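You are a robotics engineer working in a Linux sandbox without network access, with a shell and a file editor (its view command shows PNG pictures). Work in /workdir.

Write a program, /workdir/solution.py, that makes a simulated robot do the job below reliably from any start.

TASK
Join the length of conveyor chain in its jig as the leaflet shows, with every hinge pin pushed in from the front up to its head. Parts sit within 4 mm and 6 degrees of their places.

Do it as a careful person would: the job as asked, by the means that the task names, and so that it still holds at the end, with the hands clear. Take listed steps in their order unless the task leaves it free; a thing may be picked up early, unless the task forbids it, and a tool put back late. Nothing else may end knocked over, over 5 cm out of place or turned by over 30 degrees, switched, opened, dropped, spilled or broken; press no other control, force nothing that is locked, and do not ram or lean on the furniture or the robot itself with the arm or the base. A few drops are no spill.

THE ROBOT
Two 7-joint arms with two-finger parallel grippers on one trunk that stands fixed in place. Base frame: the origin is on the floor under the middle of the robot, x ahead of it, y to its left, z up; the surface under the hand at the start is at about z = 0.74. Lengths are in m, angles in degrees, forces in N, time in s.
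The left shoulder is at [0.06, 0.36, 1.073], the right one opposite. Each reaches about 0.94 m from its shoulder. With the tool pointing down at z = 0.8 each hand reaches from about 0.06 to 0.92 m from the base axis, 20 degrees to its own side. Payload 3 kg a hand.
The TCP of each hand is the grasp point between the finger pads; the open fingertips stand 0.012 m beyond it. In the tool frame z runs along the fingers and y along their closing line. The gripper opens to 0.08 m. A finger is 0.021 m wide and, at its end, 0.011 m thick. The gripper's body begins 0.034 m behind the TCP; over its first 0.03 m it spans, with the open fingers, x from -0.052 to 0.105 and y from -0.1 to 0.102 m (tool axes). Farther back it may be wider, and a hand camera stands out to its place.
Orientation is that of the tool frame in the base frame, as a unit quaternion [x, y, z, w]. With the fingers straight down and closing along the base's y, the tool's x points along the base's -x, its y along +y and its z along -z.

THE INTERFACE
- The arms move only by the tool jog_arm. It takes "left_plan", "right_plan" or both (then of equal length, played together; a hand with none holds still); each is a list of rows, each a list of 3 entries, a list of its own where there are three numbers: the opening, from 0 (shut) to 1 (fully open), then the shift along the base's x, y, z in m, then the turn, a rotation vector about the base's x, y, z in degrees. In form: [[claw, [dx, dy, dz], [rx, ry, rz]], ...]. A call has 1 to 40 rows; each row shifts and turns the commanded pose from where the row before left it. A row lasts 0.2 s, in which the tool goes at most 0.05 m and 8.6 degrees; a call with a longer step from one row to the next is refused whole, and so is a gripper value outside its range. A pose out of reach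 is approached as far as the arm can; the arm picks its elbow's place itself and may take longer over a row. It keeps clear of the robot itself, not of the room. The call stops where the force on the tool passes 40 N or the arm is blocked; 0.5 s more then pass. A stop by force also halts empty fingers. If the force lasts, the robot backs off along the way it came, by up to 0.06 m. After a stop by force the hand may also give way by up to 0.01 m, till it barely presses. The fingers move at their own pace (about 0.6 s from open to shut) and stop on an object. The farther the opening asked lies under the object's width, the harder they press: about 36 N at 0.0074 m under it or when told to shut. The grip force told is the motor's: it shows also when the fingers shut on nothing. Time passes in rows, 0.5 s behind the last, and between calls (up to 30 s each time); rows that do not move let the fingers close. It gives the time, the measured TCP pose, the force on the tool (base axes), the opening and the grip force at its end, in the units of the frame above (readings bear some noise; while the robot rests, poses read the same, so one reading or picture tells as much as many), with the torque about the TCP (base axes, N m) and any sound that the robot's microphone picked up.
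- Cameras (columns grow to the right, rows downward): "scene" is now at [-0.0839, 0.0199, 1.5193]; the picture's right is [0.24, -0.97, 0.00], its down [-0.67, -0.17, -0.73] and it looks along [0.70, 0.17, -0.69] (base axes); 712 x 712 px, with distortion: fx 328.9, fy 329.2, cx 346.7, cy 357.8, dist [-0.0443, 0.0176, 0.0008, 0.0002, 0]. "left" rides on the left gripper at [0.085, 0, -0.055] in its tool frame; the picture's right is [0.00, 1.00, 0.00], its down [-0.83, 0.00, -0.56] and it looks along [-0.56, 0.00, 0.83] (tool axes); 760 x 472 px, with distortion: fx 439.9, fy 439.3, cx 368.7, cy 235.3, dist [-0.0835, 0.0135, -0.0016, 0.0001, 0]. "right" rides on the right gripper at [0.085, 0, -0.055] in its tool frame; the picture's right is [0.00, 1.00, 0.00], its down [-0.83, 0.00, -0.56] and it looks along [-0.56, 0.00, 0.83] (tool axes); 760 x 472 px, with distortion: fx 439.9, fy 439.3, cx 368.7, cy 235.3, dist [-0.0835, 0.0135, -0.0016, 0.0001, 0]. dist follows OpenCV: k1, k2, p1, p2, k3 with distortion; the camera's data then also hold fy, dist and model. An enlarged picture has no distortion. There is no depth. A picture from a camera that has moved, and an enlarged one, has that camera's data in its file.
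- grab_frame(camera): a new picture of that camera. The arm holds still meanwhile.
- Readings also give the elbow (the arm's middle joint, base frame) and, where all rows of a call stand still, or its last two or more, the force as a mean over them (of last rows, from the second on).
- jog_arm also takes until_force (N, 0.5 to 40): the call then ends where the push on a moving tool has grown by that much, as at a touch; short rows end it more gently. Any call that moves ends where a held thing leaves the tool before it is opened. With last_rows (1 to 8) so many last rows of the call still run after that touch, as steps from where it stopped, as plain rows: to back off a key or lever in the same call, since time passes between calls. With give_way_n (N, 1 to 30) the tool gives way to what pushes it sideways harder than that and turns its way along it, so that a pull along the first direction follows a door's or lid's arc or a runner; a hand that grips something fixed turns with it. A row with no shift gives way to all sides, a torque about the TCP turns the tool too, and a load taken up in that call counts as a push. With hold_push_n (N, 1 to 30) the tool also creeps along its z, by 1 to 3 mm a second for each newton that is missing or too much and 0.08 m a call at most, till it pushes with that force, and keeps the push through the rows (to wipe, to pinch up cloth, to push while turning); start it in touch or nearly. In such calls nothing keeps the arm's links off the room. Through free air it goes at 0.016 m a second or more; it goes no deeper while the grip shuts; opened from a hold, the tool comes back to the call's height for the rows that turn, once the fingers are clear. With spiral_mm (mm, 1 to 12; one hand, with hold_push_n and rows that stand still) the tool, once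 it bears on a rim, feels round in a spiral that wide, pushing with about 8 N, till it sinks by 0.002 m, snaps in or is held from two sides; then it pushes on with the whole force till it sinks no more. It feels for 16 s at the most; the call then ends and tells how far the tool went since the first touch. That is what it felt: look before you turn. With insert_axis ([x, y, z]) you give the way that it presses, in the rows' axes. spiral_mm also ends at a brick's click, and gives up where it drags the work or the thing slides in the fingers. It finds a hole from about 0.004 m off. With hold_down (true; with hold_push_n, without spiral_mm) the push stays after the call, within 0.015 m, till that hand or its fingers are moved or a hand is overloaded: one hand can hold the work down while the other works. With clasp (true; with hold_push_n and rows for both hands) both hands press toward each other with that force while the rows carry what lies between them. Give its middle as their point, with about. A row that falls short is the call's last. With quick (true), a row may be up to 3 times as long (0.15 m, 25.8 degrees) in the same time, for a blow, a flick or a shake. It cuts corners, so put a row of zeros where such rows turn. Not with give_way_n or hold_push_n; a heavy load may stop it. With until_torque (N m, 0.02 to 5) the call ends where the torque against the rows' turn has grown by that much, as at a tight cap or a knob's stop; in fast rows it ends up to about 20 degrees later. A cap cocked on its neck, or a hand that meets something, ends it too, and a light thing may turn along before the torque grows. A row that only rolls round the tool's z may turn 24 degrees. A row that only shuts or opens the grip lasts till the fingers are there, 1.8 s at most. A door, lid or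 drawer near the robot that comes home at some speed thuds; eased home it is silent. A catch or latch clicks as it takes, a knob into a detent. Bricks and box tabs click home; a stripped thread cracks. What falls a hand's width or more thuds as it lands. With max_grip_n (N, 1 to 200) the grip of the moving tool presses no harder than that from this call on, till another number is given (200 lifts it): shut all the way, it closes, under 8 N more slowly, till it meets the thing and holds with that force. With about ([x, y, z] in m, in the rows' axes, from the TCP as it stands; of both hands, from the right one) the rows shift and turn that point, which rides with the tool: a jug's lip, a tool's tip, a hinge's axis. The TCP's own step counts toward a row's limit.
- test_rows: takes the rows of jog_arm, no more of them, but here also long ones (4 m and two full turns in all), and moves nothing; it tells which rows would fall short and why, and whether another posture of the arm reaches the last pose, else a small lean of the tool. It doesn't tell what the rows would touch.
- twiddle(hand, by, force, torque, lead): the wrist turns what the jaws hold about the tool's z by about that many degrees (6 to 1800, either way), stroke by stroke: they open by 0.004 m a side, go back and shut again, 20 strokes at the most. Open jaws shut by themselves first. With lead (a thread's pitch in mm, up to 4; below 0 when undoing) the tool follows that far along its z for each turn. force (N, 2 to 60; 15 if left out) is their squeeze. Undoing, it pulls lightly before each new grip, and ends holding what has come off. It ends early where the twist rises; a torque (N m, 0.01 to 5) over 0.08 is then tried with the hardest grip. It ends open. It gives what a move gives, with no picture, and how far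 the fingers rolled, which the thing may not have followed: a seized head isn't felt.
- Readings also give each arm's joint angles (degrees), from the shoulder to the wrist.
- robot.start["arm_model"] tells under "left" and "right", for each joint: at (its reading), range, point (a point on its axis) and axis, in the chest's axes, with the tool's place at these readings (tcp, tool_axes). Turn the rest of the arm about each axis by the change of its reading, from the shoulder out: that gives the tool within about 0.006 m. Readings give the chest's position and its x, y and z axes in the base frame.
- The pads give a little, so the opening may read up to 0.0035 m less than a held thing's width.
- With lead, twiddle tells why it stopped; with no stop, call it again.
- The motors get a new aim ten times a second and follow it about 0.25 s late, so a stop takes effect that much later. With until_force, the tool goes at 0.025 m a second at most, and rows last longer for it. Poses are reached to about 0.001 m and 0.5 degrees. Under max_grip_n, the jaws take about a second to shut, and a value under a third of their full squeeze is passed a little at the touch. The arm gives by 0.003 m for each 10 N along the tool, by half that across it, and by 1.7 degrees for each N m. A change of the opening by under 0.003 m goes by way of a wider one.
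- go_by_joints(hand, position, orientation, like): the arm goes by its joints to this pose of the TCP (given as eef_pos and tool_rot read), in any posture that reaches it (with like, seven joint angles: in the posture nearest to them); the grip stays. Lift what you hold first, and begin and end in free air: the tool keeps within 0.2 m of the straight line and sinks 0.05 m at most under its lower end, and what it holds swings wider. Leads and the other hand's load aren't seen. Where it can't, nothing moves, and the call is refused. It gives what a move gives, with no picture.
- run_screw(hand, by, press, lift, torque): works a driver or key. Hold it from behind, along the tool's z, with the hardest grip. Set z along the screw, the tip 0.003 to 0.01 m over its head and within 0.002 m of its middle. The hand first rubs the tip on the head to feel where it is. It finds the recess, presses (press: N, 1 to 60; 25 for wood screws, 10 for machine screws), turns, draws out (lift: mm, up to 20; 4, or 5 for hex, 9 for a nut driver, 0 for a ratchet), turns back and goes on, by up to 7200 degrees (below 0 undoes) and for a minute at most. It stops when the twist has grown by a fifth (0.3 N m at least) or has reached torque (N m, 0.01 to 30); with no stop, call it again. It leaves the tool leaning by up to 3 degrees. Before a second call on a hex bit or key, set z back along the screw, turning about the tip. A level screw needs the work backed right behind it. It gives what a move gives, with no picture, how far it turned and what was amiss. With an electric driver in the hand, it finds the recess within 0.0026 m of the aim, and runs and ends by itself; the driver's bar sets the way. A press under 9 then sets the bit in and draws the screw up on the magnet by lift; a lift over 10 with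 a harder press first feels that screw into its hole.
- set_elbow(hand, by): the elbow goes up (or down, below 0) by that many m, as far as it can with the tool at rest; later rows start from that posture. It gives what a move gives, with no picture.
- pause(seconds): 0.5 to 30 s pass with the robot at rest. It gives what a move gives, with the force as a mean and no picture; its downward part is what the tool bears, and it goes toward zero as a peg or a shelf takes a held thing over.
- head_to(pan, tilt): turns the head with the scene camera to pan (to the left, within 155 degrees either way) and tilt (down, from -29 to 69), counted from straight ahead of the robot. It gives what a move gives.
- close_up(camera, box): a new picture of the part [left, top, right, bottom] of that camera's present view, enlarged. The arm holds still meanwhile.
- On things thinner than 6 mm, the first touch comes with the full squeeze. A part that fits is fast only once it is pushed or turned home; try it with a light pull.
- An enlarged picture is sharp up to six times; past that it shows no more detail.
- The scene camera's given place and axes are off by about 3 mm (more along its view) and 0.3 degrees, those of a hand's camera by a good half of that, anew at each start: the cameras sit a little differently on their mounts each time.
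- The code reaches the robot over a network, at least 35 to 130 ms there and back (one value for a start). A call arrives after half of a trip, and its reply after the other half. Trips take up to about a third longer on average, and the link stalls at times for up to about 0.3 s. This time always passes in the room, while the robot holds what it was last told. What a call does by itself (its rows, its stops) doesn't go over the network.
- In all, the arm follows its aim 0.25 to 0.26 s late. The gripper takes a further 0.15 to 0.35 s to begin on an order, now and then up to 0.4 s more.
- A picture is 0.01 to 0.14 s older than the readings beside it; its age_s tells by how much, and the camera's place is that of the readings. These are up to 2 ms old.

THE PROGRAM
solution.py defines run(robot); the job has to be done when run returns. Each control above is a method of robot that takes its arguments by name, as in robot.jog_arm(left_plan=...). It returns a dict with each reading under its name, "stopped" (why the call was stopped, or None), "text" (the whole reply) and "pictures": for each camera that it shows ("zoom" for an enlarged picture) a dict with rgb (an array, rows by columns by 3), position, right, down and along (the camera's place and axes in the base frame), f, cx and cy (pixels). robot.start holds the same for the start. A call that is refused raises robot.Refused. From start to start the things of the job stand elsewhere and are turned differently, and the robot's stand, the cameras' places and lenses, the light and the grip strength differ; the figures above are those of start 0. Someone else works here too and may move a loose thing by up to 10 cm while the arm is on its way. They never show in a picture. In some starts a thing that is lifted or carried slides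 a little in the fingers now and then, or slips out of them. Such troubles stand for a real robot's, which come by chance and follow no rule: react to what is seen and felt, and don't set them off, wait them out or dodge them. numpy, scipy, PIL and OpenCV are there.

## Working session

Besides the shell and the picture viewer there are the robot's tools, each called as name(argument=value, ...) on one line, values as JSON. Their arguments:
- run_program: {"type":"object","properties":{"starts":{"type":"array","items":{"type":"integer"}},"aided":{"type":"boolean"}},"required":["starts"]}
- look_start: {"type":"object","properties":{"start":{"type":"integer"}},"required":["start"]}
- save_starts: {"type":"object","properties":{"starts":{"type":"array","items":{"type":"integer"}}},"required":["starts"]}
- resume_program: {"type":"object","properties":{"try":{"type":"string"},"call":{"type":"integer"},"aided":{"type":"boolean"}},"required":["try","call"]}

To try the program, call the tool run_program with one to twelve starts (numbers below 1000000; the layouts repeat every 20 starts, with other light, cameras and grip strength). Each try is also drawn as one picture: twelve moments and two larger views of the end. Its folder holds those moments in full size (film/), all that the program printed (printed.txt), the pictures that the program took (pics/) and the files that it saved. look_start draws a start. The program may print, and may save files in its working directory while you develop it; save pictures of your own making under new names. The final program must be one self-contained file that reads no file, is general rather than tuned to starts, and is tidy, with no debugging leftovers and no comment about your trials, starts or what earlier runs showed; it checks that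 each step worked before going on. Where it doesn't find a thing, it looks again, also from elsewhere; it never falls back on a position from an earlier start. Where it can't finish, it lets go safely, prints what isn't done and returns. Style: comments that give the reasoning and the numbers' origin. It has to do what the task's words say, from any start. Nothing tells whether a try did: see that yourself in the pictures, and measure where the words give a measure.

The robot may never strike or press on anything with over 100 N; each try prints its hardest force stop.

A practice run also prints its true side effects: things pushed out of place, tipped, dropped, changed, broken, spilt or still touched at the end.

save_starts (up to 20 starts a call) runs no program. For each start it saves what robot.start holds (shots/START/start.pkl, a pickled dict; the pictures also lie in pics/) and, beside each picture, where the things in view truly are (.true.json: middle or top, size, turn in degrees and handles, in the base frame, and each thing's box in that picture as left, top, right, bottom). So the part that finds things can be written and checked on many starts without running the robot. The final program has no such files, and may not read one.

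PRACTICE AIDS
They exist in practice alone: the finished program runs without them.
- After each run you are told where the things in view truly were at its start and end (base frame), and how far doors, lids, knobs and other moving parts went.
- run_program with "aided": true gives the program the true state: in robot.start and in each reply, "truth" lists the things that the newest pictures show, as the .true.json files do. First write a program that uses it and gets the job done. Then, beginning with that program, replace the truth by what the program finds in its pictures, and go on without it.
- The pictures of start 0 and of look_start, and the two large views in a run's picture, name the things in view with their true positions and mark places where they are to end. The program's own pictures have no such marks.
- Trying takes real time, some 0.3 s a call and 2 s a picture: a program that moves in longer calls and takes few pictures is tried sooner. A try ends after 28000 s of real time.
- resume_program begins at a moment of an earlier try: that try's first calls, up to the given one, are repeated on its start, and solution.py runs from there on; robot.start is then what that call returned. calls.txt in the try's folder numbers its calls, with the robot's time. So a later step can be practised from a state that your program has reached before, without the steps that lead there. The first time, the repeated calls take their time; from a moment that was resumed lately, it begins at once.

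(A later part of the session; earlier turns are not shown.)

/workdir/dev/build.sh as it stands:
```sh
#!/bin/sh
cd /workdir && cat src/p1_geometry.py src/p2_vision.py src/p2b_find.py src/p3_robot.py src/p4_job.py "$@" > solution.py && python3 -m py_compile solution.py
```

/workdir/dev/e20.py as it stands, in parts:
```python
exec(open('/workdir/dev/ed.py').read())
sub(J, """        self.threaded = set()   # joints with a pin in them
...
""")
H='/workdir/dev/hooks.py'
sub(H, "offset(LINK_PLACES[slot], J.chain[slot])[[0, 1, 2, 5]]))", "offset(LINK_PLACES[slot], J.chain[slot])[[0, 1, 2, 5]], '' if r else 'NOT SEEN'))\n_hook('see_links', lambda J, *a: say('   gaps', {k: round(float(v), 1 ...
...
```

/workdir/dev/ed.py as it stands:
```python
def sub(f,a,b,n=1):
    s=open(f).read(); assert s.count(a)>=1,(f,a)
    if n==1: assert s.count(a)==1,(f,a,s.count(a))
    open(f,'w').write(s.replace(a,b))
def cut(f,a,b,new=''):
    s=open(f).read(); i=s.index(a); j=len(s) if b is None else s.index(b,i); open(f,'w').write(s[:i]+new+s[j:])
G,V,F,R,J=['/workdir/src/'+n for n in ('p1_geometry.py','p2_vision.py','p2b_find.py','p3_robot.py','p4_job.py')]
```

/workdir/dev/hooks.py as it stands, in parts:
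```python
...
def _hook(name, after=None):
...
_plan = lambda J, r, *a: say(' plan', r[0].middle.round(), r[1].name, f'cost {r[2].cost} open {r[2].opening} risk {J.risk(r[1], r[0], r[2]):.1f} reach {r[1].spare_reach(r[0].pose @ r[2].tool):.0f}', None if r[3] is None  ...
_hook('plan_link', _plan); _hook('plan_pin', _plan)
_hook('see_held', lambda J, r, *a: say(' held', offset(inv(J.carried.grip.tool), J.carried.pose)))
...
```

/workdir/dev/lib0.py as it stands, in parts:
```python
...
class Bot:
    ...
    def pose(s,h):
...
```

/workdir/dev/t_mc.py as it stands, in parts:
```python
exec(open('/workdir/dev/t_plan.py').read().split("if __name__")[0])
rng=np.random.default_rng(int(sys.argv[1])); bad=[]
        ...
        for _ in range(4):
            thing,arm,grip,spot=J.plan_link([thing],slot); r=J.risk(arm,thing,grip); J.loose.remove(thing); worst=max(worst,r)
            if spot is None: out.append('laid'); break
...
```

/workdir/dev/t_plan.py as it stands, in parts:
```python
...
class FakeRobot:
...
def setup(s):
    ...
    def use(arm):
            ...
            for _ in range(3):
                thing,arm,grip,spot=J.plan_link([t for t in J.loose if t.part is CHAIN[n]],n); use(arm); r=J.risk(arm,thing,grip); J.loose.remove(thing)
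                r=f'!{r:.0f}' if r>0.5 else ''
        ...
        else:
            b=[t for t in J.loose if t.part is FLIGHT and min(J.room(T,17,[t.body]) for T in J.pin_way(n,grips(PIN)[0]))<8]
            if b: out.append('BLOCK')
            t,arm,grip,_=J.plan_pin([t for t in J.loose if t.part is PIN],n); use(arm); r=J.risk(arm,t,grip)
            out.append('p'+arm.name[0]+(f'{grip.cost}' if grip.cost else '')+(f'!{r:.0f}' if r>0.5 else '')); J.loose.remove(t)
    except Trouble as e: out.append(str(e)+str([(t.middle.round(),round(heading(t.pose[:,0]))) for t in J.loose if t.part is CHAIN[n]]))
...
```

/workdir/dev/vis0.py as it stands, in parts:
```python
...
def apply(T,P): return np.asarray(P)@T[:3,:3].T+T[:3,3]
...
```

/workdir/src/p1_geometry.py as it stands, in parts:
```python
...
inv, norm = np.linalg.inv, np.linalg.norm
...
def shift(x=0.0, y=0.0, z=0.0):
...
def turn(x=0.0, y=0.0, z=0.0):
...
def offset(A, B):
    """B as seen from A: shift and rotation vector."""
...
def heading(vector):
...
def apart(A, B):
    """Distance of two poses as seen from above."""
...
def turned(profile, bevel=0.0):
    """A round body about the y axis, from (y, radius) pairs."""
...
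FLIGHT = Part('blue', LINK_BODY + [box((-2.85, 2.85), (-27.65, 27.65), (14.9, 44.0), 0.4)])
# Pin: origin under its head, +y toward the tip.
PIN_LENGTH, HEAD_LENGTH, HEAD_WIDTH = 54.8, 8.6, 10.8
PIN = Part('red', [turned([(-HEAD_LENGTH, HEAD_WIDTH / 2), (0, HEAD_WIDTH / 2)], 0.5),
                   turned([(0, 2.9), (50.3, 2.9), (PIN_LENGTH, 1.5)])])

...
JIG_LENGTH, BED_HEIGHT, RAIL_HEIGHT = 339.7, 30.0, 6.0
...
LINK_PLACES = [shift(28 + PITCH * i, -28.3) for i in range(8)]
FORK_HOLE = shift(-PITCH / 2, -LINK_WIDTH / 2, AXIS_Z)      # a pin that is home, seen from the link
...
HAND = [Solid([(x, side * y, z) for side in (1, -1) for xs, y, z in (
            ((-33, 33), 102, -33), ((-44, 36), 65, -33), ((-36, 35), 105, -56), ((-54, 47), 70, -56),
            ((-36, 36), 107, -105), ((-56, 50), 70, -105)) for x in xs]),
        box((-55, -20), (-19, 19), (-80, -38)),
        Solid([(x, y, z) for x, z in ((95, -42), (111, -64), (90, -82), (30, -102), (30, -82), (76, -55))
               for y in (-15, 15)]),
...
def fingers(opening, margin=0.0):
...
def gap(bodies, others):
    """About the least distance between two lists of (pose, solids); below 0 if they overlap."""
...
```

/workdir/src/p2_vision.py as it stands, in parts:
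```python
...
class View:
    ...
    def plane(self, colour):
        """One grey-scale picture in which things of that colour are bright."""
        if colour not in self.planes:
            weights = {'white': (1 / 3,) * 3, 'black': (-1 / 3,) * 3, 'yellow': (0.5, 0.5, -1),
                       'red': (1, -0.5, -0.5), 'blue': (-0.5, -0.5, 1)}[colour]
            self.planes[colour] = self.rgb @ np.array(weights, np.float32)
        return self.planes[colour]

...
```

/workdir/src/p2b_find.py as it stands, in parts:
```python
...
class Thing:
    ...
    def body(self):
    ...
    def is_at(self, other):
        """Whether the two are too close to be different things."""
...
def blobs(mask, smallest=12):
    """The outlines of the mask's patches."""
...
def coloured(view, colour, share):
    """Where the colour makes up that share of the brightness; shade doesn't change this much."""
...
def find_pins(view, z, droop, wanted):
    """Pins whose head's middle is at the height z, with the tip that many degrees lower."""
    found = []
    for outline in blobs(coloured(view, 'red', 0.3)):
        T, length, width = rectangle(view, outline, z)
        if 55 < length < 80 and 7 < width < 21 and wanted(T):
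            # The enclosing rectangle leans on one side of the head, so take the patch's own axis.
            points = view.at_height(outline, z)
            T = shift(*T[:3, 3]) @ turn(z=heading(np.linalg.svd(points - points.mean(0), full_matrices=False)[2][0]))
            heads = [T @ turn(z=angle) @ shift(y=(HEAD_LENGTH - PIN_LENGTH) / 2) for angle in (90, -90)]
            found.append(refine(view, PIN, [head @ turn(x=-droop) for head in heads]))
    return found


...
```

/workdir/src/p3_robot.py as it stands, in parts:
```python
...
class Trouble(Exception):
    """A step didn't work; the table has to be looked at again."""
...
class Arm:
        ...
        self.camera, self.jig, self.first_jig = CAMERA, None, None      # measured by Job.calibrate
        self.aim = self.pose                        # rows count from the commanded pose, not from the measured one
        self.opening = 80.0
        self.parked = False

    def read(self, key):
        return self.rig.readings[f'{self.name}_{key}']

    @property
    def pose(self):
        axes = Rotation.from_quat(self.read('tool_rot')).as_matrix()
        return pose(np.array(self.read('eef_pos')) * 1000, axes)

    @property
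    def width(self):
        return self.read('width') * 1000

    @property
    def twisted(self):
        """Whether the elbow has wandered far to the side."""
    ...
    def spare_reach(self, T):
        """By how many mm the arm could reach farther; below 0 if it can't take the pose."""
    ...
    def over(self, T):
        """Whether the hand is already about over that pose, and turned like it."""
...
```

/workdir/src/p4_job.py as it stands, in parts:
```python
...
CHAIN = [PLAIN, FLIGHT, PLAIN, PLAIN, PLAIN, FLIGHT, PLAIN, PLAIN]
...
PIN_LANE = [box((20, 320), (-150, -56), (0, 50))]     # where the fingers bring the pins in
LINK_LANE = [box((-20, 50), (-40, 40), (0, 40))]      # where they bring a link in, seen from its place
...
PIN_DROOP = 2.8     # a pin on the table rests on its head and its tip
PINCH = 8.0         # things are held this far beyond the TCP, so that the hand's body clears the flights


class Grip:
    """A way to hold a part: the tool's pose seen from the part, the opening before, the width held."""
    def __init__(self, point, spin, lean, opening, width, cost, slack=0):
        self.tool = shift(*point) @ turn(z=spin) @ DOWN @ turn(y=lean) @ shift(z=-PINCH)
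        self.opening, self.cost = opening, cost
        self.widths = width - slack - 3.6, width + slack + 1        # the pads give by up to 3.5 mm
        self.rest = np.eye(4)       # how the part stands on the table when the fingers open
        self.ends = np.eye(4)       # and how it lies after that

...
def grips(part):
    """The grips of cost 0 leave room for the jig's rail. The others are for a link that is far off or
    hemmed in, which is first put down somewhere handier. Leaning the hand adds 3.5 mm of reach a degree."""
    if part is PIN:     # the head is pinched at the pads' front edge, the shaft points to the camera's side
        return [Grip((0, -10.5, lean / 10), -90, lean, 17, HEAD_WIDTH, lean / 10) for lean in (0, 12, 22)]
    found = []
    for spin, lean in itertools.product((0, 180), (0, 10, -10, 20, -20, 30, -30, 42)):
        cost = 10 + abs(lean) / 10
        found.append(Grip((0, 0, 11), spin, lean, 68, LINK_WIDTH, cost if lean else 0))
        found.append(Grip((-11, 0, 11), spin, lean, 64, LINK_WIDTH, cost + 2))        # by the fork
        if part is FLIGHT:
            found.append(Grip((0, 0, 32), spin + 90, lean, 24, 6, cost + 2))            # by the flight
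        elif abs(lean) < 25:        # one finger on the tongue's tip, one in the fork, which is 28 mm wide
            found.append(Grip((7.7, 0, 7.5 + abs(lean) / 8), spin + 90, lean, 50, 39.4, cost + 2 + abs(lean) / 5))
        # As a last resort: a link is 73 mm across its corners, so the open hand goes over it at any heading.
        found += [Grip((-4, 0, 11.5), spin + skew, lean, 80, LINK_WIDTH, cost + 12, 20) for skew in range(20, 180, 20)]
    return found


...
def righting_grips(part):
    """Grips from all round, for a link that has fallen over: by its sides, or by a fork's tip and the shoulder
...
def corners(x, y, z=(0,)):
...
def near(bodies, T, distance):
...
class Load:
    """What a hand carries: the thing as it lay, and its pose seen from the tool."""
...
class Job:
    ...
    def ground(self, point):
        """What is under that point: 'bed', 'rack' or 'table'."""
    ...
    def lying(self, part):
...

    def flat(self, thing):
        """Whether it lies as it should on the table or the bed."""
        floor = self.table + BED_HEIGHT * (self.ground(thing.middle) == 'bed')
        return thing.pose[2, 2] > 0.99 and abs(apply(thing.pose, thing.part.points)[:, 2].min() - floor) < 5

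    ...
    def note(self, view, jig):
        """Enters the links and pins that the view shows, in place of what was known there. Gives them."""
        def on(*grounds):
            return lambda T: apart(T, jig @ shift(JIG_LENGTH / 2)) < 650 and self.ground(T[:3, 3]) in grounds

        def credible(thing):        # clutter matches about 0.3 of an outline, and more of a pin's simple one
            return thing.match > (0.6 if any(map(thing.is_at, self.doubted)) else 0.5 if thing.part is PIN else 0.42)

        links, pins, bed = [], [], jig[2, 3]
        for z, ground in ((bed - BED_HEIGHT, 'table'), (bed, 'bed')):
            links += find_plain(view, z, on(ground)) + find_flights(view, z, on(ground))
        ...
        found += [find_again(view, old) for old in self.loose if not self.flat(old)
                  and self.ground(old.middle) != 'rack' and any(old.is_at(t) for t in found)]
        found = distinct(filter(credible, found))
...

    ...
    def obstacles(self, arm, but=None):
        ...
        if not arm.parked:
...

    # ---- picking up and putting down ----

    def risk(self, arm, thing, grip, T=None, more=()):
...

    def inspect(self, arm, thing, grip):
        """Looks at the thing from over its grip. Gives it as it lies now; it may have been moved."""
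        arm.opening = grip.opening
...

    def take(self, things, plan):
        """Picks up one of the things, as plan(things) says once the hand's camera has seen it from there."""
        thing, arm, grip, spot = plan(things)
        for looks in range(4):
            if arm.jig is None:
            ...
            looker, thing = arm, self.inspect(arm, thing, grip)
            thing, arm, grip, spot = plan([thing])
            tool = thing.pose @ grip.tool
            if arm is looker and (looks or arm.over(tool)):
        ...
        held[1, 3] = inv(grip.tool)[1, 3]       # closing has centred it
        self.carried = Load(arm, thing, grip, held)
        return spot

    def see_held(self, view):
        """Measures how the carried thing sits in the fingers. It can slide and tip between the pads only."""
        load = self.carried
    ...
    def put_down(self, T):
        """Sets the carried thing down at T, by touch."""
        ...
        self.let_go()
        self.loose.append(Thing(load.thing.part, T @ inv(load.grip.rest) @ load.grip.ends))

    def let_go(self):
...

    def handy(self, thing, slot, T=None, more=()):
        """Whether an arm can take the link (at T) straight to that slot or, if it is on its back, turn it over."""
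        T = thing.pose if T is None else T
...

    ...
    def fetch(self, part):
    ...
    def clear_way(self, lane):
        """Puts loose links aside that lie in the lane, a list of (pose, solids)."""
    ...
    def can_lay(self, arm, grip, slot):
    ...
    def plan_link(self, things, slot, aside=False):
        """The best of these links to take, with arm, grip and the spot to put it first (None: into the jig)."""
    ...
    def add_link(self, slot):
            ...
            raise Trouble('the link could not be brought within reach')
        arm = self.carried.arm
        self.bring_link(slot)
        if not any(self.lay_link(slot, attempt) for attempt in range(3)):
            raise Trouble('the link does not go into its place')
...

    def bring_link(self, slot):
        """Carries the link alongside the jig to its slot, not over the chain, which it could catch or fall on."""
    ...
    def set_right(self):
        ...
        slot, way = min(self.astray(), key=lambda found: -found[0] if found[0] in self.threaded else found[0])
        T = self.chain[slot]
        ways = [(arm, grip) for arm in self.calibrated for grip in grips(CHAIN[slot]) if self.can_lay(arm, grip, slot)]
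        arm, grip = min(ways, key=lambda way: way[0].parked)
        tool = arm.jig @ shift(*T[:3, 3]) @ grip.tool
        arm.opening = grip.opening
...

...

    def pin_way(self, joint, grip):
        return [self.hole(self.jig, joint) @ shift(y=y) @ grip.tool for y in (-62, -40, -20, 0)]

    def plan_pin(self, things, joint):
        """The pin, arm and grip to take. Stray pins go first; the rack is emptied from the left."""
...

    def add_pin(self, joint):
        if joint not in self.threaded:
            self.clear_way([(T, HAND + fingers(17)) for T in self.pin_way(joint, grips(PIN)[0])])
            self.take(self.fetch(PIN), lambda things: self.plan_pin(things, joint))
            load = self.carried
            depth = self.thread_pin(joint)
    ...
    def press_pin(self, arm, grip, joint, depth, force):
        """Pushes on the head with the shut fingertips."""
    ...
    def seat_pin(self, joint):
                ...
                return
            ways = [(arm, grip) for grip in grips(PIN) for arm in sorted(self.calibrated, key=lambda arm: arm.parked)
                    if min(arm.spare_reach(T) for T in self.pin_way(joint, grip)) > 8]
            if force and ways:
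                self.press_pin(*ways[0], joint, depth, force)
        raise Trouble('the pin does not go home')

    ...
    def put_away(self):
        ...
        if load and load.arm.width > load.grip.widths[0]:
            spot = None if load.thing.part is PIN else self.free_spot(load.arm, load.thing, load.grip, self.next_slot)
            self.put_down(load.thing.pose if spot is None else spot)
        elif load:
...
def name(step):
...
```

View /workdir/dev/a.png

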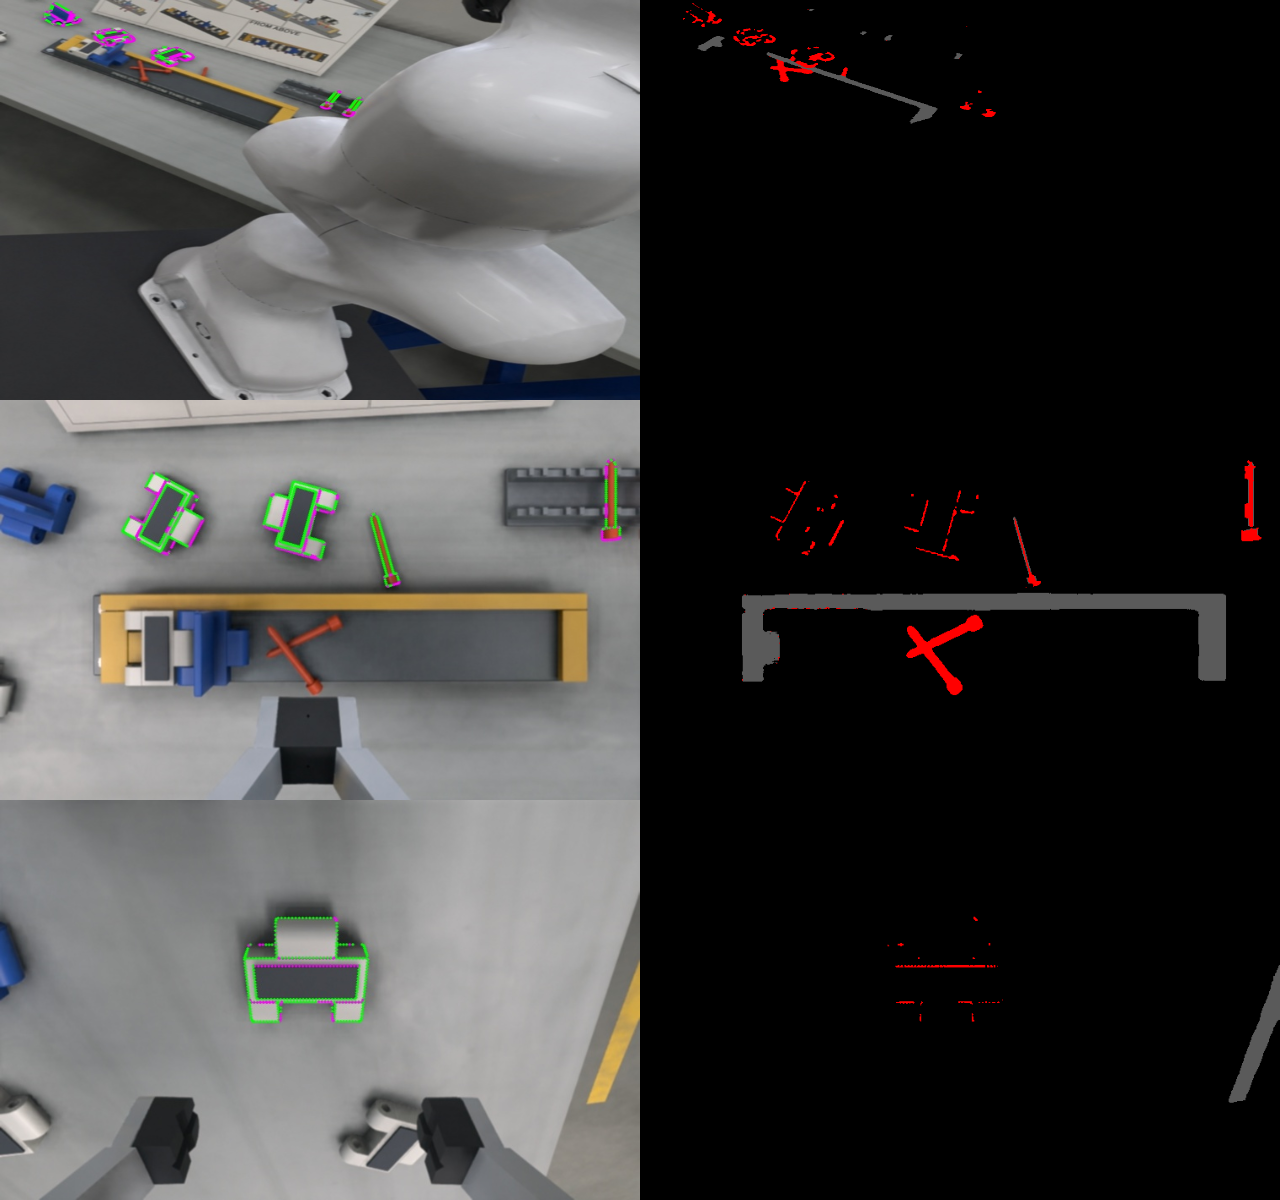

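```bash
cd /workdir && cp -r src /tmp/src_e33 && cat > dev/e34.py <<'EOF'
exec(open('/workdir/dev/ed.py').read())
sub(V, '''                       'red': (1, -0.5, -0.5), 'blue': (-0.5, -0.5, 1)}[colour]''', '''                       'red': (1, -0.5, -0.5), 'blue': (-0.5, -0.5, 1), 'amber': (0, 1, -1)}[colour]''')
sub(F, '''    for outline in blobs(coloured(view, 'red', 0.3)):
''', '''    # The rail is reddish too, but amber makes up 0.35 of it and only 0.1 of a pin.
    for outline in blobs(coloured(view, 'red', 0.3) & ~coloured(view, 'amber', 0.2)):
''')
sub(J, '''        self.opening, self.cost = opening, cost
''', '''        self.spot, self.opening, self.cost = point[:2], opening, cost
''')
sub(J, '''    """The grips of cost 0 leave room for the jig's rail. The others are for a link that is far off or
    hemmed in, which is first put down somewhere handier. Leaning the hand adds 3.5 mm of reach a degree."""
    if part is PIN:     # the head is pinched at the pads' front edge, the shaft points to the camera's side
        return [Grip((0, -10.5, lean / 10), -90, lean, 17, HEAD_WIDTH, lean / 10) for lean in (0, 12, 22)]
    found = []
''', '''    """The grips that cost less than DETOUR take the part into the jig. The others are for one that is far off or
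    hemmed in, which is first put down somewhere handier. Leaning the hand adds 3.5 mm of reach a degree."""
    if part is PIN:     # the head is pinched at the pads' front edge, the shaft points to the camera's side
        found = [Grip((0, -10.5, lean / 10), -90, lean, 17, HEAD_WIDTH, lean / 10) for lean in (0, 12, 22)]
        found += [Grip((0, y, 1 + abs(lean) / 8), spin, lean, 14, SHAFT_WIDTH, 12 + abs(lean) / 10)
                  for y in (14, 28, 42) for spin in (-90, 90) for lean in (0, 15, -15)]
        for grip in found:      # 3 mm high, so that the table doesn't count as in the way; the last bit is felt
            grip.rest = grip.ends = shift(z=HEAD_WIDTH / 2 + 3) @ turn(x=-PIN_DROOP)
        return found
    found = []
''')
sub(J, '''PINCH = 8.0         # things are held this far beyond the TCP, so that the hand's body clears the flights
''', '''PINCH = 8.0         # things are held this far beyond the TCP, so that the hand's body clears the flights
DETOUR = 9.0        # the cost of putting a part down and taking it anew; changing arms costs 1.5, a failed try 10
''')
sub(G, '''PIN_LENGTH, HEAD_LENGTH, HEAD_WIDTH = 54.8, 8.6, 10.8
''', '''PIN_LENGTH, SHAFT_WIDTH, HEAD_LENGTH, HEAD_WIDTH = 54.8, 5.8, 8.6, 10.8
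''')
sub(G, '''turned([(0, 2.9), (50.3, 2.9), (PIN_LENGTH, 1.5)])])''', '''turned([(0, SHAFT_WIDTH / 2), (50.3, SHAFT_WIDTH / 2), (PIN_LENGTH, 1.5)])])''')
sub(J, '''    @property
    def next_slot(self):
        return min(len(self.chain), len(CHAIN) - 1)
''', '''    def next_for(self, part):
        """The slot or the joint that such a part goes into next."""
        if part is PIN:
            return min(set(range(1, len(CHAIN))) - self.threaded, default=1)
        return min(len(self.chain), len(CHAIN) - 1)
''')

# ---- choosing: one planner for links and pins
cut(J, '''    # ---- picking up and putting down ----
''', '''    def inspect(self, arm, thing, grip):
''', '''    # ---- choosing what to take, and how ----

    def risk(self, arm, thing, grip, T=None, more=()):
        """0 if the arm can well take or leave the thing at T (where it lies, if left out) with that grip;
        it grows as the hand comes closer than 3 mm to something, and is infinite where there is no way."""
        T = thing.pose if T is None else T
        if arm.spare_reach(T @ grip.tool) < 6:
            return np.inf
        others = [body for body in self.obstacles(arm, thing) if thing.part is not PIN or body[1] is not self.rack]
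        room = self.room(T @ grip.tool, grip.opening, [*others, *more])
        failures = sum((a is arm and g is grip) + (g.spot == grip.spot)
                       for a, g, place in self.attempts if apart(place, T) < 12) / 2
        return np.inf if room < -6 else 2 * max(0, 3 - room) ** 2 + 10 * failures

    def bother(self, arm, tool):
        """The cost of getting there: a stretched arm may fall short, and changing arms or grips takes time."""
        return max(0, 80 - arm.spare_reach(tool)) / 20 + 1.5 * arm.parked - 3 * (arm.over(tool) and not arm.parked)

    def way_in(self, part, grip, n):
        """The tool's poses as it brings the part into that slot or joint."""
        steps = [FORK_HOLE @ shift(y=y) for y in (-62, -40, -20, 0)] if part is PIN else [shift(20), shift(0)]
        return [self.jig @ LINK_PLACES[n] @ T @ grip.tool for T in steps]

    def can_fit(self, arm, part, grip, n, spare=12):
        """Whether the arm gets the part into that slot or joint with that grip, and with reach to spare."""
        return grip.cost < DETOUR and min(map(arm.spare_reach, self.way_in(part, grip, n))) > spare

    def handy(self, thing, T=None, more=()):
        """Whether an arm can take the thing (at T) straight into the jig or, if it is on its back, turn it over."""
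        T, part = thing.pose if T is None else T, thing.part
        if T[2, 2] < 0:
            return any(arm.spare_reach(T @ grip.tool) > 40 and self.risk(arm, thing, grip, T) < 10
                       for arm in self.arms for grip in righting_grips(part) if grip.ends[2, 2] > 0)
        return any(arm.spare_reach(T @ grip.tool) > 15 and self.risk(arm, thing, grip, T, more) == 0
                   for arm in self.arms for grip in grips(part) if self.can_fit(arm, part, grip, self.next_for(part)))

    def free_spot(self, arm, thing, grip):
        """A near place on the table for the thing that is in nobody's way and from where it can go into the jig."""
        points = np.array(self.seen + [p[:2] for p in apply(self.jig, corners((-40, 380), (-90, 40)))])
        table, goal = ConvexHull(points).equations, self.jig @ LINK_PLACES[self.next_for(thing.part)]
        spots = [self.jig @ shift(x, y, -BED_HEIGHT) for x in range(-300, 600, 25) for y in range(-250, 200, 25)]
        spots = [T for T in spots if (table @ [*T[:2, 3], 1]).max() < 5 and apart(T, thing.pose) > 30]
        others = self.obstacles(arm, thing) + [(self.jig, PIN_LANE)] * (thing.part is FLIGHT)
        for spot in sorted(spots, key=lambda T: apart(T, thing.pose) + apart(T, goal) / 2):
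            nearby = near(others, spot, 80)
            if gap([(spot, thing.part.solids)], nearby) > 25:
                turns = [spot @ turn(z=angle) for angle in range(0, 360, 30)]
                for T in sorted(turns, key=lambda T: norm(offset(T @ grip.rest, thing.pose)[3:])):
                    if (self.risk(arm, thing, grip, T @ grip.rest) < 1 and self.handy(thing, T @ grip.ends)
                            and gap([(T @ grip.rest, thing.part.solids)], nearby) > 5):
                        return T @ grip.rest
        return None

    def urgency(self, thing, ways):
        """First go fallen things, then links that the flights will hem in once they stand in the jig, and flights
        that are in the pins' way. The rack is emptied from the left."""
        if thing.part is PIN:
            return 30 * (not self.racked(thing)) - apply(inv(self.jig), thing.middle)[0] / 200
        flights = [(self.jig @ T, part.solids) for T, part in zip(LINK_PLACES, CHAIN) if part is FLIGHT]
        fallen = 35 * (not self.flat(thing))
        if not any(self.risk(arm, thing, grip, more=flights) < 2 for arm, grip in ways):
            return fallen + 20
        hemmed = not self.handy(thing, more=flights) and self.handy(thing)
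        return fallen + 4 * hemmed + 4 * (thing.part is FLIGHT and gap([thing.body], [(self.jig, PIN_LANE)]) < 0)

    def plan(self, things, aside=False):
        """The best of these things to take, with arm, grip and the spot to put it first (None: into the jig)."""
        options = []
        for thing in things:
            part, n = thing.part, self.next_for(thing.part)
            holds = grips(part) + (righting_grips(part) if part is not PIN and thing.pose[2, 2] < 0.95 else [])
            ways = [(arm, grip) for arm in self.arms for grip in holds if arm.spare_reach(thing.pose @ grip.tool) > 6]
            urgency = self.urgency(thing, ways)
            for arm, grip in ways:
                cost = self.bother(arm, thing.pose @ grip.tool) - urgency
                if not aside and self.can_fit(arm, part, grip, n):
                    stretched = part is PIN and not self.can_fit(arm, part, grip, n, 35)
                    options.append((cost + grip.cost + 2 * stretched, thing, arm, grip, True))
                elif not self.racked(thing):
                    options.append((cost + max(grip.cost, DETOUR), thing, arm, grip, False))
        best, least = None, np.inf
        for cost, thing, arm, grip, direct in sorted(options, key=lambda option: option[0]):
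            if cost < least and (cost := cost + self.risk(arm, thing, grip)) < least:
                spot = None if direct else self.free_spot(arm, thing, grip)
                if direct or spot is not None:
                    best, least = (thing, arm, grip, spot), cost
        if best is None:
            raise Trouble('the part cannot be got at' if things else 'the part is nowhere to be seen')
        return best

    # ---- picking up and putting down ----

''')
sub(J, '''    def take(self, things, plan):
        """Picks up one of the things, as plan(things) says once the hand's camera has seen it from there."""
        thing, arm, grip, spot = plan(things)
''', '''    def take(self, things, aside=False):
        """Picks up one of the things, choosing the grip again once the hand's camera has seen it from there.
        False if it had to be (or was to be) put aside instead."""
        thing, arm, grip, spot = self.plan(things, aside)
''')
sub(J, '''            thing, arm, grip, spot = plan([thing])
''', '''            thing, arm, grip, spot = self.plan([thing], aside)
''')
sub(J, '''        self.carried = Load(arm, thing, grip, held)
        return spot
''', '''        self.carried = Load(arm, thing, grip, held)
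        if spot is not None:
            self.put_down(spot)
        return spot is None
''')
cut(J, '''    def handy(self, thing, slot, T=None, more=()):
''', '''        arm = self.carried.arm
        self.bring_link(slot)
''', '''    def fetch(self, part, lane):
        """Puts aside what lies in the lane, a list of (pose, solids), and takes such a part ready for the jig."""
        for _ in range(3):
            blocking = [t for t in self.loose if not self.racked(t) and gap([t.body], lane) < 5]
            if blocking:
                self.take(blocking, aside=True)
        things = self.lying(part)
        for _ in range(4):
            if self.take(things):
                return
            things = self.loose[-1:]
        raise Trouble('the part could not be brought within reach')

    # ---- links ----

    def add_link(self, slot):
        self.fetch(CHAIN[slot], [(self.jig @ LINK_PLACES[slot], LINK_LANE)])
''')
sub(J, '''    def flat(self, thing):
''', '''    def racked(self, thing):
        return thing.part is PIN and self.ground(thing.middle) == 'rack'

    def flat(self, thing):
''')
sub(J, '''                  and self.ground(old.middle) != 'rack' and any(old.is_at(t) for t in found)]''', '''                  and not self.racked(old) and any(old.is_at(t) for t in found)]''')
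sub(J, '''        T = self.chain[slot]
        ways = [(arm, grip) for arm in self.calibrated for grip in grips(CHAIN[slot]) if self.can_lay(arm, grip, slot)]
        arm, grip = min(ways, key=lambda way: way[0].parked)
''', '''        T = self.chain[slot]
        arm, grip = self.hand_for(CHAIN[slot], slot)
''')
sub(J, '''    def handy(self, thing, T=None, more=()):
''', '''    def hand_for(self, part, n):
        """An arm and a grip to work on the link or pin that is in that place."""
        for grip, arm in itertools.product(grips(part), sorted(self.calibrated, key=lambda arm: arm.parked)):
            if self.can_fit(arm, part, grip, n):
                return arm, grip
        raise Trouble('no hand reaches the place')

    def handy(self, thing, T=None, more=()):
''')
cut(J, '''    def pin_way(self, joint, grip):
''', '''    def add_pin(self, joint):
''')
sub(J, '''            self.clear_way([(T, HAND + fingers(17)) for T in self.pin_way(joint, grips(PIN)[0])])
            self.take(self.fetch(PIN), lambda things: self.plan_pin(things, joint))
''', '''            self.fetch(PIN, [(T, HAND + fingers(17)) for T in self.way_in(PIN, grips(PIN)[0], joint)])
''')
sub(J, '''            ways = [(arm, grip) for grip in grips(PIN) for arm in sorted(self.calibrated, key=lambda arm: arm.parked)
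                    if min(arm.spare_reach(T) for T in self.pin_way(joint, grip)) > 8]
            if force and ways:
                self.press_pin(*ways[0], joint, depth, force)
''', '''            if force:
                self.press_pin(*self.hand_for(PIN, joint), joint, depth, force)
''')
sub(J, '''            spot = None if load.thing.part is PIN else self.free_spot(load.arm, load.thing, load.grip, self.next_slot)
''', '''            spot = None if self.racked(load.thing) else self.free_spot(load.arm, load.thing, load.grip)
''')
sub(J, '''        self.loose.append(Thing(load.thing.part, T @ inv(load.grip.rest) @ load.grip.ends))
''', '''        self.loose.append(Thing(load.thing.part, T @ inv(load.grip.rest) @ load.grip.ends))
''')
# dev tools
H='/workdir/dev/hooks.py'; sub(H, "_hook('plan_link', _plan); _hook('plan_pin', _plan)", "_hook('plan', _plan)")
P='/workdir/dev/t_plan.py'
sub(P, "J.plan_link([t for t in J.loose if t.part is CHAIN[n]],n)", "J.plan([t for t in J.loose if t.part is CHAIN[n]])")
sub(P, "J.pin_way(n,grips(PIN)[0])", "J.way_in(PIN,grips(PIN)[0],n)")
sub(P, "J.plan_pin([t for t in J.loose if t.part is PIN],n); use(arm);", "J.plan([t for t in J.loose if t.part is PIN]); use(arm); J.threaded.add(n);")
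sub(P, "+(f'!{r:.0f}' if r>0.5 else '')); J.loose.remove(t)", "+(f'!{r:.0f}' if r>0.5 else '')+(lambda q: f'<{q:.0f}>' if q<45 else '')(min(map(arm.spare_reach,J.way_in(PIN,grip,n))))); J.loose.remove(t)")
sub('/workdir/dev/t_mc.py', "J.plan_link([thing],slot)", "J.plan([thing])")
EOF
python3 dev/e34.py && dev/build.sh && awk 'length > 120 {print FILENAME": "FNR": "length": "$0}' src/*.py; grep -n "can_lay\|pin_way\|plan_link\|plan_pin\|take_link\|clear_way\|next_slot" src/*.py; (python3 dev/t_plan.py 0 1 2 3 4 5 6 7 8 9 > /tmp/a.txt 2>&1 &  python3 dev/t_plan.py 10 11 12 13 14 15 16 17 18 19 > /tmp/b.txt 2>&1; wait); cat /tmp/a.txt /tmp/b.txt
```

```text
0 L326 L350 pl1.2 L245 L261 pl1.2 pr1.2 R56 L140 pr pr [l c0.0 r93 [140, 77]>35] L85 [l c12.0 r163 [-81, 30]>35] L188 pr pr 3.6
1 L170 L284 pr R64 L89 pr!3 pr L199 L200 pr!3 pr L221 [l c15.0!1 r32 [125, 82]>50] R34 pr!3 pr 4.2
2 L294 L121 pl L317 L403 pl1.2!3 pr R162 [l c12.0 r334 [-28, -95]>37] L360 pr!3 pr L114 L28 pr!3 pr 2.6
3 L259 L39 pr R340 L140 pr!3 pr L72 [l c0.0 r368 [-243, -133]>44] L363 pr!3 pr L31 [r c0.0 r175 [60, -145]>44] R190 pr!3 pr 3.0
4 R112 R53 pr R113 R206 pr!3 pr R267 [l c0.0 r300 [-159, -66]>35] L301 pr!3 pr L192 L148 pr!3 pr 3.2
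5 L351 L142 pr L234 [l c0.0 r367 [-153, -132]>42] L337 pr!3 pr [r c0.0 r222 [160, -164]>42] L262 L89!4 pr!3 pr [l c15.0 r126 [54, 49]>52] L123 [l c18.0!2 r79 [-124, 218]>43] L68 pr!3 pr 8.6
6 L330 L200 pr R62 L266 pr pr [l c0.0 r154 [-108, 123]>33] L145 L284 pr pr [r c12.0 r75 [87, 111]>38] R105 [l c13.0 r134 [-71, 214]>39] L97 pr pr 4.4
7 L252 L83 pl2.2 L251 L262 pr2.2!2 pr1.2 L47 [l c14.0 r28 [-80, 176]>59] L20 pr!3 pr [r c0.0 r104 [144, -157]>31] R120 [l c12.0!7 r26 [200, 54]>181] R102 pr1.2!3 pr 8.5
8 L298 L381 pl L294 L441 pl pl L465 [l c0.0 r116 [-89, 228]>55] L167 pr pr L277 L134 pr pr 3.2
9 L390 L332 pl L417 L216 pl pl L149 [l c0.0!2 r174 [37, 109]>36] L203 pr pr R229 [r c12.0 r83 [210, 82]>36] R64 pr pr 5.5
10 L433 L183 pr R93 R330 pr pr L310 L151 pr pr L237 L51 pr pr 2.9
11 L335 L321 pl2.2 L255 L245 pr<42> pr R237 L73 pr pr L38 [l c0.0 r214 [-204, -29]>36] L239 pr pr 2.6
12 R364 R227 pr R125 R14 pr pr [r c12.0 r158 [19, 82]>206] R263 R68 pr pr [r c12.0 r211 [132, 80]>206] R386 [r c25.0 r19 [-211, 154]>81] R24 pr!2 pr 11.8
13 L372 [l c0.0 r246 [-115, 43]>46] L287 pl L275 L373 pl1.2!3 pr L418 [l c15.0 r89 [-63, 282]>114] L108 pr!3 pr L211 [l c12.0 r128 [222, 59]>41] L91 pr!3 pr 4.6
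14 L357 L38 pl L418 L88 pl1.2 pr R122 [l c0.0 r331 [-178, -43]>34] L315 pr pr [l c0.0 r448 [-177, -167]>32] L433 [l c12.0 r107 [24, 166]>49] L141 pr pr 3.5
15 L354 L254 pr L296 L89 pr!3 pr L45 [l c12.0 r32 [197, 151]>51] L17 pr!3 pr L37 [l c12.0 r212 [222, -143]>54] L181 pr!3 pr 3.6
16 L39 L307 pr L315 L136 pr!3 pr L273 L80 pr!3 pr [l c11.0 r295 [30, -119]>46] L269 [l c13.0 r19 [-115, 241]>77] L17 pr!3 pr 3.9
17 L397 L221 pr R273 R69 pr pr L415 L426 pr pr L204 [l c15.0 r86 [199, 51]>56] L71 pr pr 7.3
18 L360 L191 pr R339 R160 pr pr L295 L59 pr pr L259 [l c12.0 r304 [67, -85]>51] L285 pr pr 5.9
19 L247 L117 pr R282 R62 pr pr L17 L327 pr pr [l c0.0 r219 [-235, -36]>37] L214 [l c0.0 r87 [-241, 100]>30] L114 pr pr 2.8
```

```bash
cd /workdir && cat > dev/e35.py <<'EOF'
exec(open('/workdir/dev/ed.py').read())
sub(J, '''        for grip, arm in itertools.product(grips(part), sorted(self.calibrated, key=lambda arm: arm.parked)):
            if self.can_fit(arm, part, grip, n):
                return arm, grip
        raise Trouble('no hand reaches the place')
''', '''        ways = [(arm, grip) for arm in self.calibrated for grip in grips(part) if self.can_fit(arm, part, grip, n)]
        if not ways:
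            raise Trouble('no hand reaches the place')
        return min(ways, key=lambda way: (way[1].cost, way[0].parked))
''')
EOF
python3 dev/e35.py && cat > dev/t_mcp.py <<'EOF'
exec(open('/workdir/dev/t_plan.py').read().split("if __name__")[0])
rng=np.random.default_rng(int(sys.argv[1])); stat=collections.Counter()
for n in range(int(sys.argv[2])):
    s=int(rng.integers(20)); joint=int(rng.integers(1,8)); nl=joint//2*2+2
    J=setup(s+20); J.chain=LINK_PLACES[:nl]; J.threaded=set(range(1,joint))
    for p in CHAIN[:nl]: J.loose.remove(J.lying(p)[int(rng.integers(len(J.lying(p))))])
    for k in range(joint): J.loose.remove(J.lying(PIN)[0])
    for _ in range(9999):
        x,y=rng.uniform(joint*40-40,420),rng.uniform(-150,80); T=J.jig@shift(x,y)@turn(z=rng.uniform(0,360))@turn(x=-PIN_DROOP)
        bed=J.ground(apply(T,PIN.middle))=='bed'
        for up in (0,15.3,17):
            P=shift(z=740+(30.3+up)*bed-apply(T,PIN.points)[:,2].min())@T
            if gap([(P,PIN.solids)],J.obstacles(J.arms[0]))>0: break
        else: continue
        if up==0 or apply(inv(J.jig),apply(T,PIN.middle))[0]<nl*40: break
    thing=Thing(PIN,P); J.loose.append(thing); out=[]; t0=time.time(); worst=0; kind='table' if not bed else 'chain' if up else 'bed'
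    try:
        for _ in range(4):
            thing,arm,grip,spot=J.plan([thing]); r=J.risk(arm,thing,grip); J.loose.remove(thing); worst=max(worst,r)
            if spot is None: out.append('laid'); break
            out.append(f'[{arm.name[0]} c{grip.cost:.0f} r{r:.0f}]')
            thing=Thing(PIN,spot@inv(grip.rest)@grip.ends); J.loose.append(thing)
    except Trouble as e: out.append(str(e))
    ok=out[-1]=='laid'; stat[kind,('ok' if ok and worst<20 else 'risky' if ok else 'FAIL'),len(out)]+=1
    if not ok or worst>=20: print(s,joint,kind,round(x),round(y),'h',round(heading((inv(J.jig)@P)[:,1])),*out,round(worst),round(time.time()-t0,1),flush=True)
print(sorted(stat.items()))
EOF
(python3 dev/t_mcp.py 1 70 > /tmp/a.txt 2>&1 & python3 dev/t_mcp.py 2 70 > /tmp/b.txt 2>&1; wait); cat /tmp/a.txt /tmp/b.txt
```

```text
2 7 table 347 -90 h 32 laid 38 0.5
17 5 table 198 39 h -24 laid 93 0.4
15 6 table 218 47 h 40 [r c14 r24] laid 24 4.4
17 2 table 138 -133 h -177 laid 23 0.3
4 5 table 213 -85 h -157 [l c12 r51] laid 51 1.2
7 6 table 402 9 h -90 [r c12 r66] laid 66 0.7
12 4 table 180 77 h 3 laid 39 0.2
13 6 table 332 -84 h 12 [l c12 r94] laid 94 1.0
15 4 table 145 63 h -46 [l c12 r65] laid 65 1.0
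9 4 table 136 -101 h 140 [l c12 r52] laid 52 3.4
2 1 table 242 35 h -174 the part cannot be got at 0 0.5
2 2 table 88 35 h 29 [r c14 r27] laid 27 2.3
18 6 table 204 -84 h 11 laid 149 0.3
6 4 table 128 -111 h 0 [r c12 r43] laid 43 4.5
4 5 table 396 24 h 154 [r c14 r52] laid 52 0.7
[(('bed', 'ok', 1), 2), (('bed', 'ok', 2), 3), (('chain', 'ok', 1), 10), (('chain', 'ok', 2), 3), (('table', 'FAIL', 1), 1), (('table', 'ok', 1), 26), (('table', 'ok', 2), 11), (('table', 'risky', 1), 5), (('table', 'risky', 2), 9)]
16 2 table 111 -137 h -171 laid 125 0.2
14 1 table 85 53 h -25 the part cannot be got at 0 0.5
10 4 table 179 -110 h 155 [r c12 r67] laid 67 0.5
9 4 table 205 74 h -146 laid 89 0.6
8 6 table 235 -91 h 147 laid 104 0.8
6 1 table 9 -76 h 10 the part cannot be got at 0 0.3
0 4 table 141 -78 h -9 [l c12 r152] laid 152 2.0
9 4 table 170 -122 h 23 laid 39 0.5
14 3 table 197 -65 h 178 the part cannot be got at 0 0.2
16 6 table 346 45 h -33 laid 41 0.2
9 3 table 143 30 h -12 the part cannot be got at 0 0.4
11 4 table 213 51 h 163 [l c12 r50] laid 50 1.4
0 5 table 204 23 h 28 [r c14 r38] laid 38 3.2
0 1 table 241 -71 h -16 [r c14 r30] laid 30 2.7
16 3 table 155 34 h 22 [r c14 r37] laid 37 2.8
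19 7 table 324 37 h 130 the part cannot be got at 0 0.2
7 6 table 236 64 h 34 the part cannot be got at 0 0.1
[(('bed', 'ok', 1), 2), (('bed', 'ok', 2), 1), (('chain', 'ok', 1), 4), (('table', 'FAIL', 1), 6), (('table', 'ok', 1), 28), (('table', 'ok', 2), 18), (('table', 'risky', 1), 5), (('table', 'risky', 2), 6)]
```

```bash
cd /workdir && sed -i 's/for spin in (-90, 90) for lean in (0, 15, -15)\]/for spin in (-90, 90) for lean in (0, 15, -15, 30, -30)]/; s/for y in (14, 28, 42) for spin/for y in (14, 30, 46) for spin/' src/p4_job.py && grep -n "for y in (14" src/p4_job.py && (python3 dev/t_mcp.py 1 70 > /tmp/a.txt 2>&1 & python3 dev/t_mcp.py 2 70 > /tmp/b.txt 2>&1; wait); tail -qn1 /tmp/a.txt /tmp/b.txt; dev/build.sh dev/dbg.py dev/hooks.py dev/dropn.py dev/drop.py
```

```text
43:                  for y in (14, 30, 46) for spin in (-90, 90) for lean in (0, 15, -15, 30, -30)]
[(('bed', 'ok', 1), 2), (('bed', 'ok', 2), 3), (('chain', 'ok', 1), 10), (('chain', 'ok', 2), 3), (('table', 'FAIL', 1), 1), (('table', 'ok', 1), 26), (('table', 'ok', 2), 11), (('table', 'risky', 1), 5), (('table', 'risky', 2), 9)]
[(('bed', 'ok', 1), 2), (('bed', 'ok', 2), 1), (('chain', 'ok', 1), 4), (('table', 'FAIL', 1), 7), (('table', 'ok', 1), 28), (('table', 'ok', 2), 18), (('table', 'risky', 1), 5), (('table', 'risky', 2), 5)]
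```

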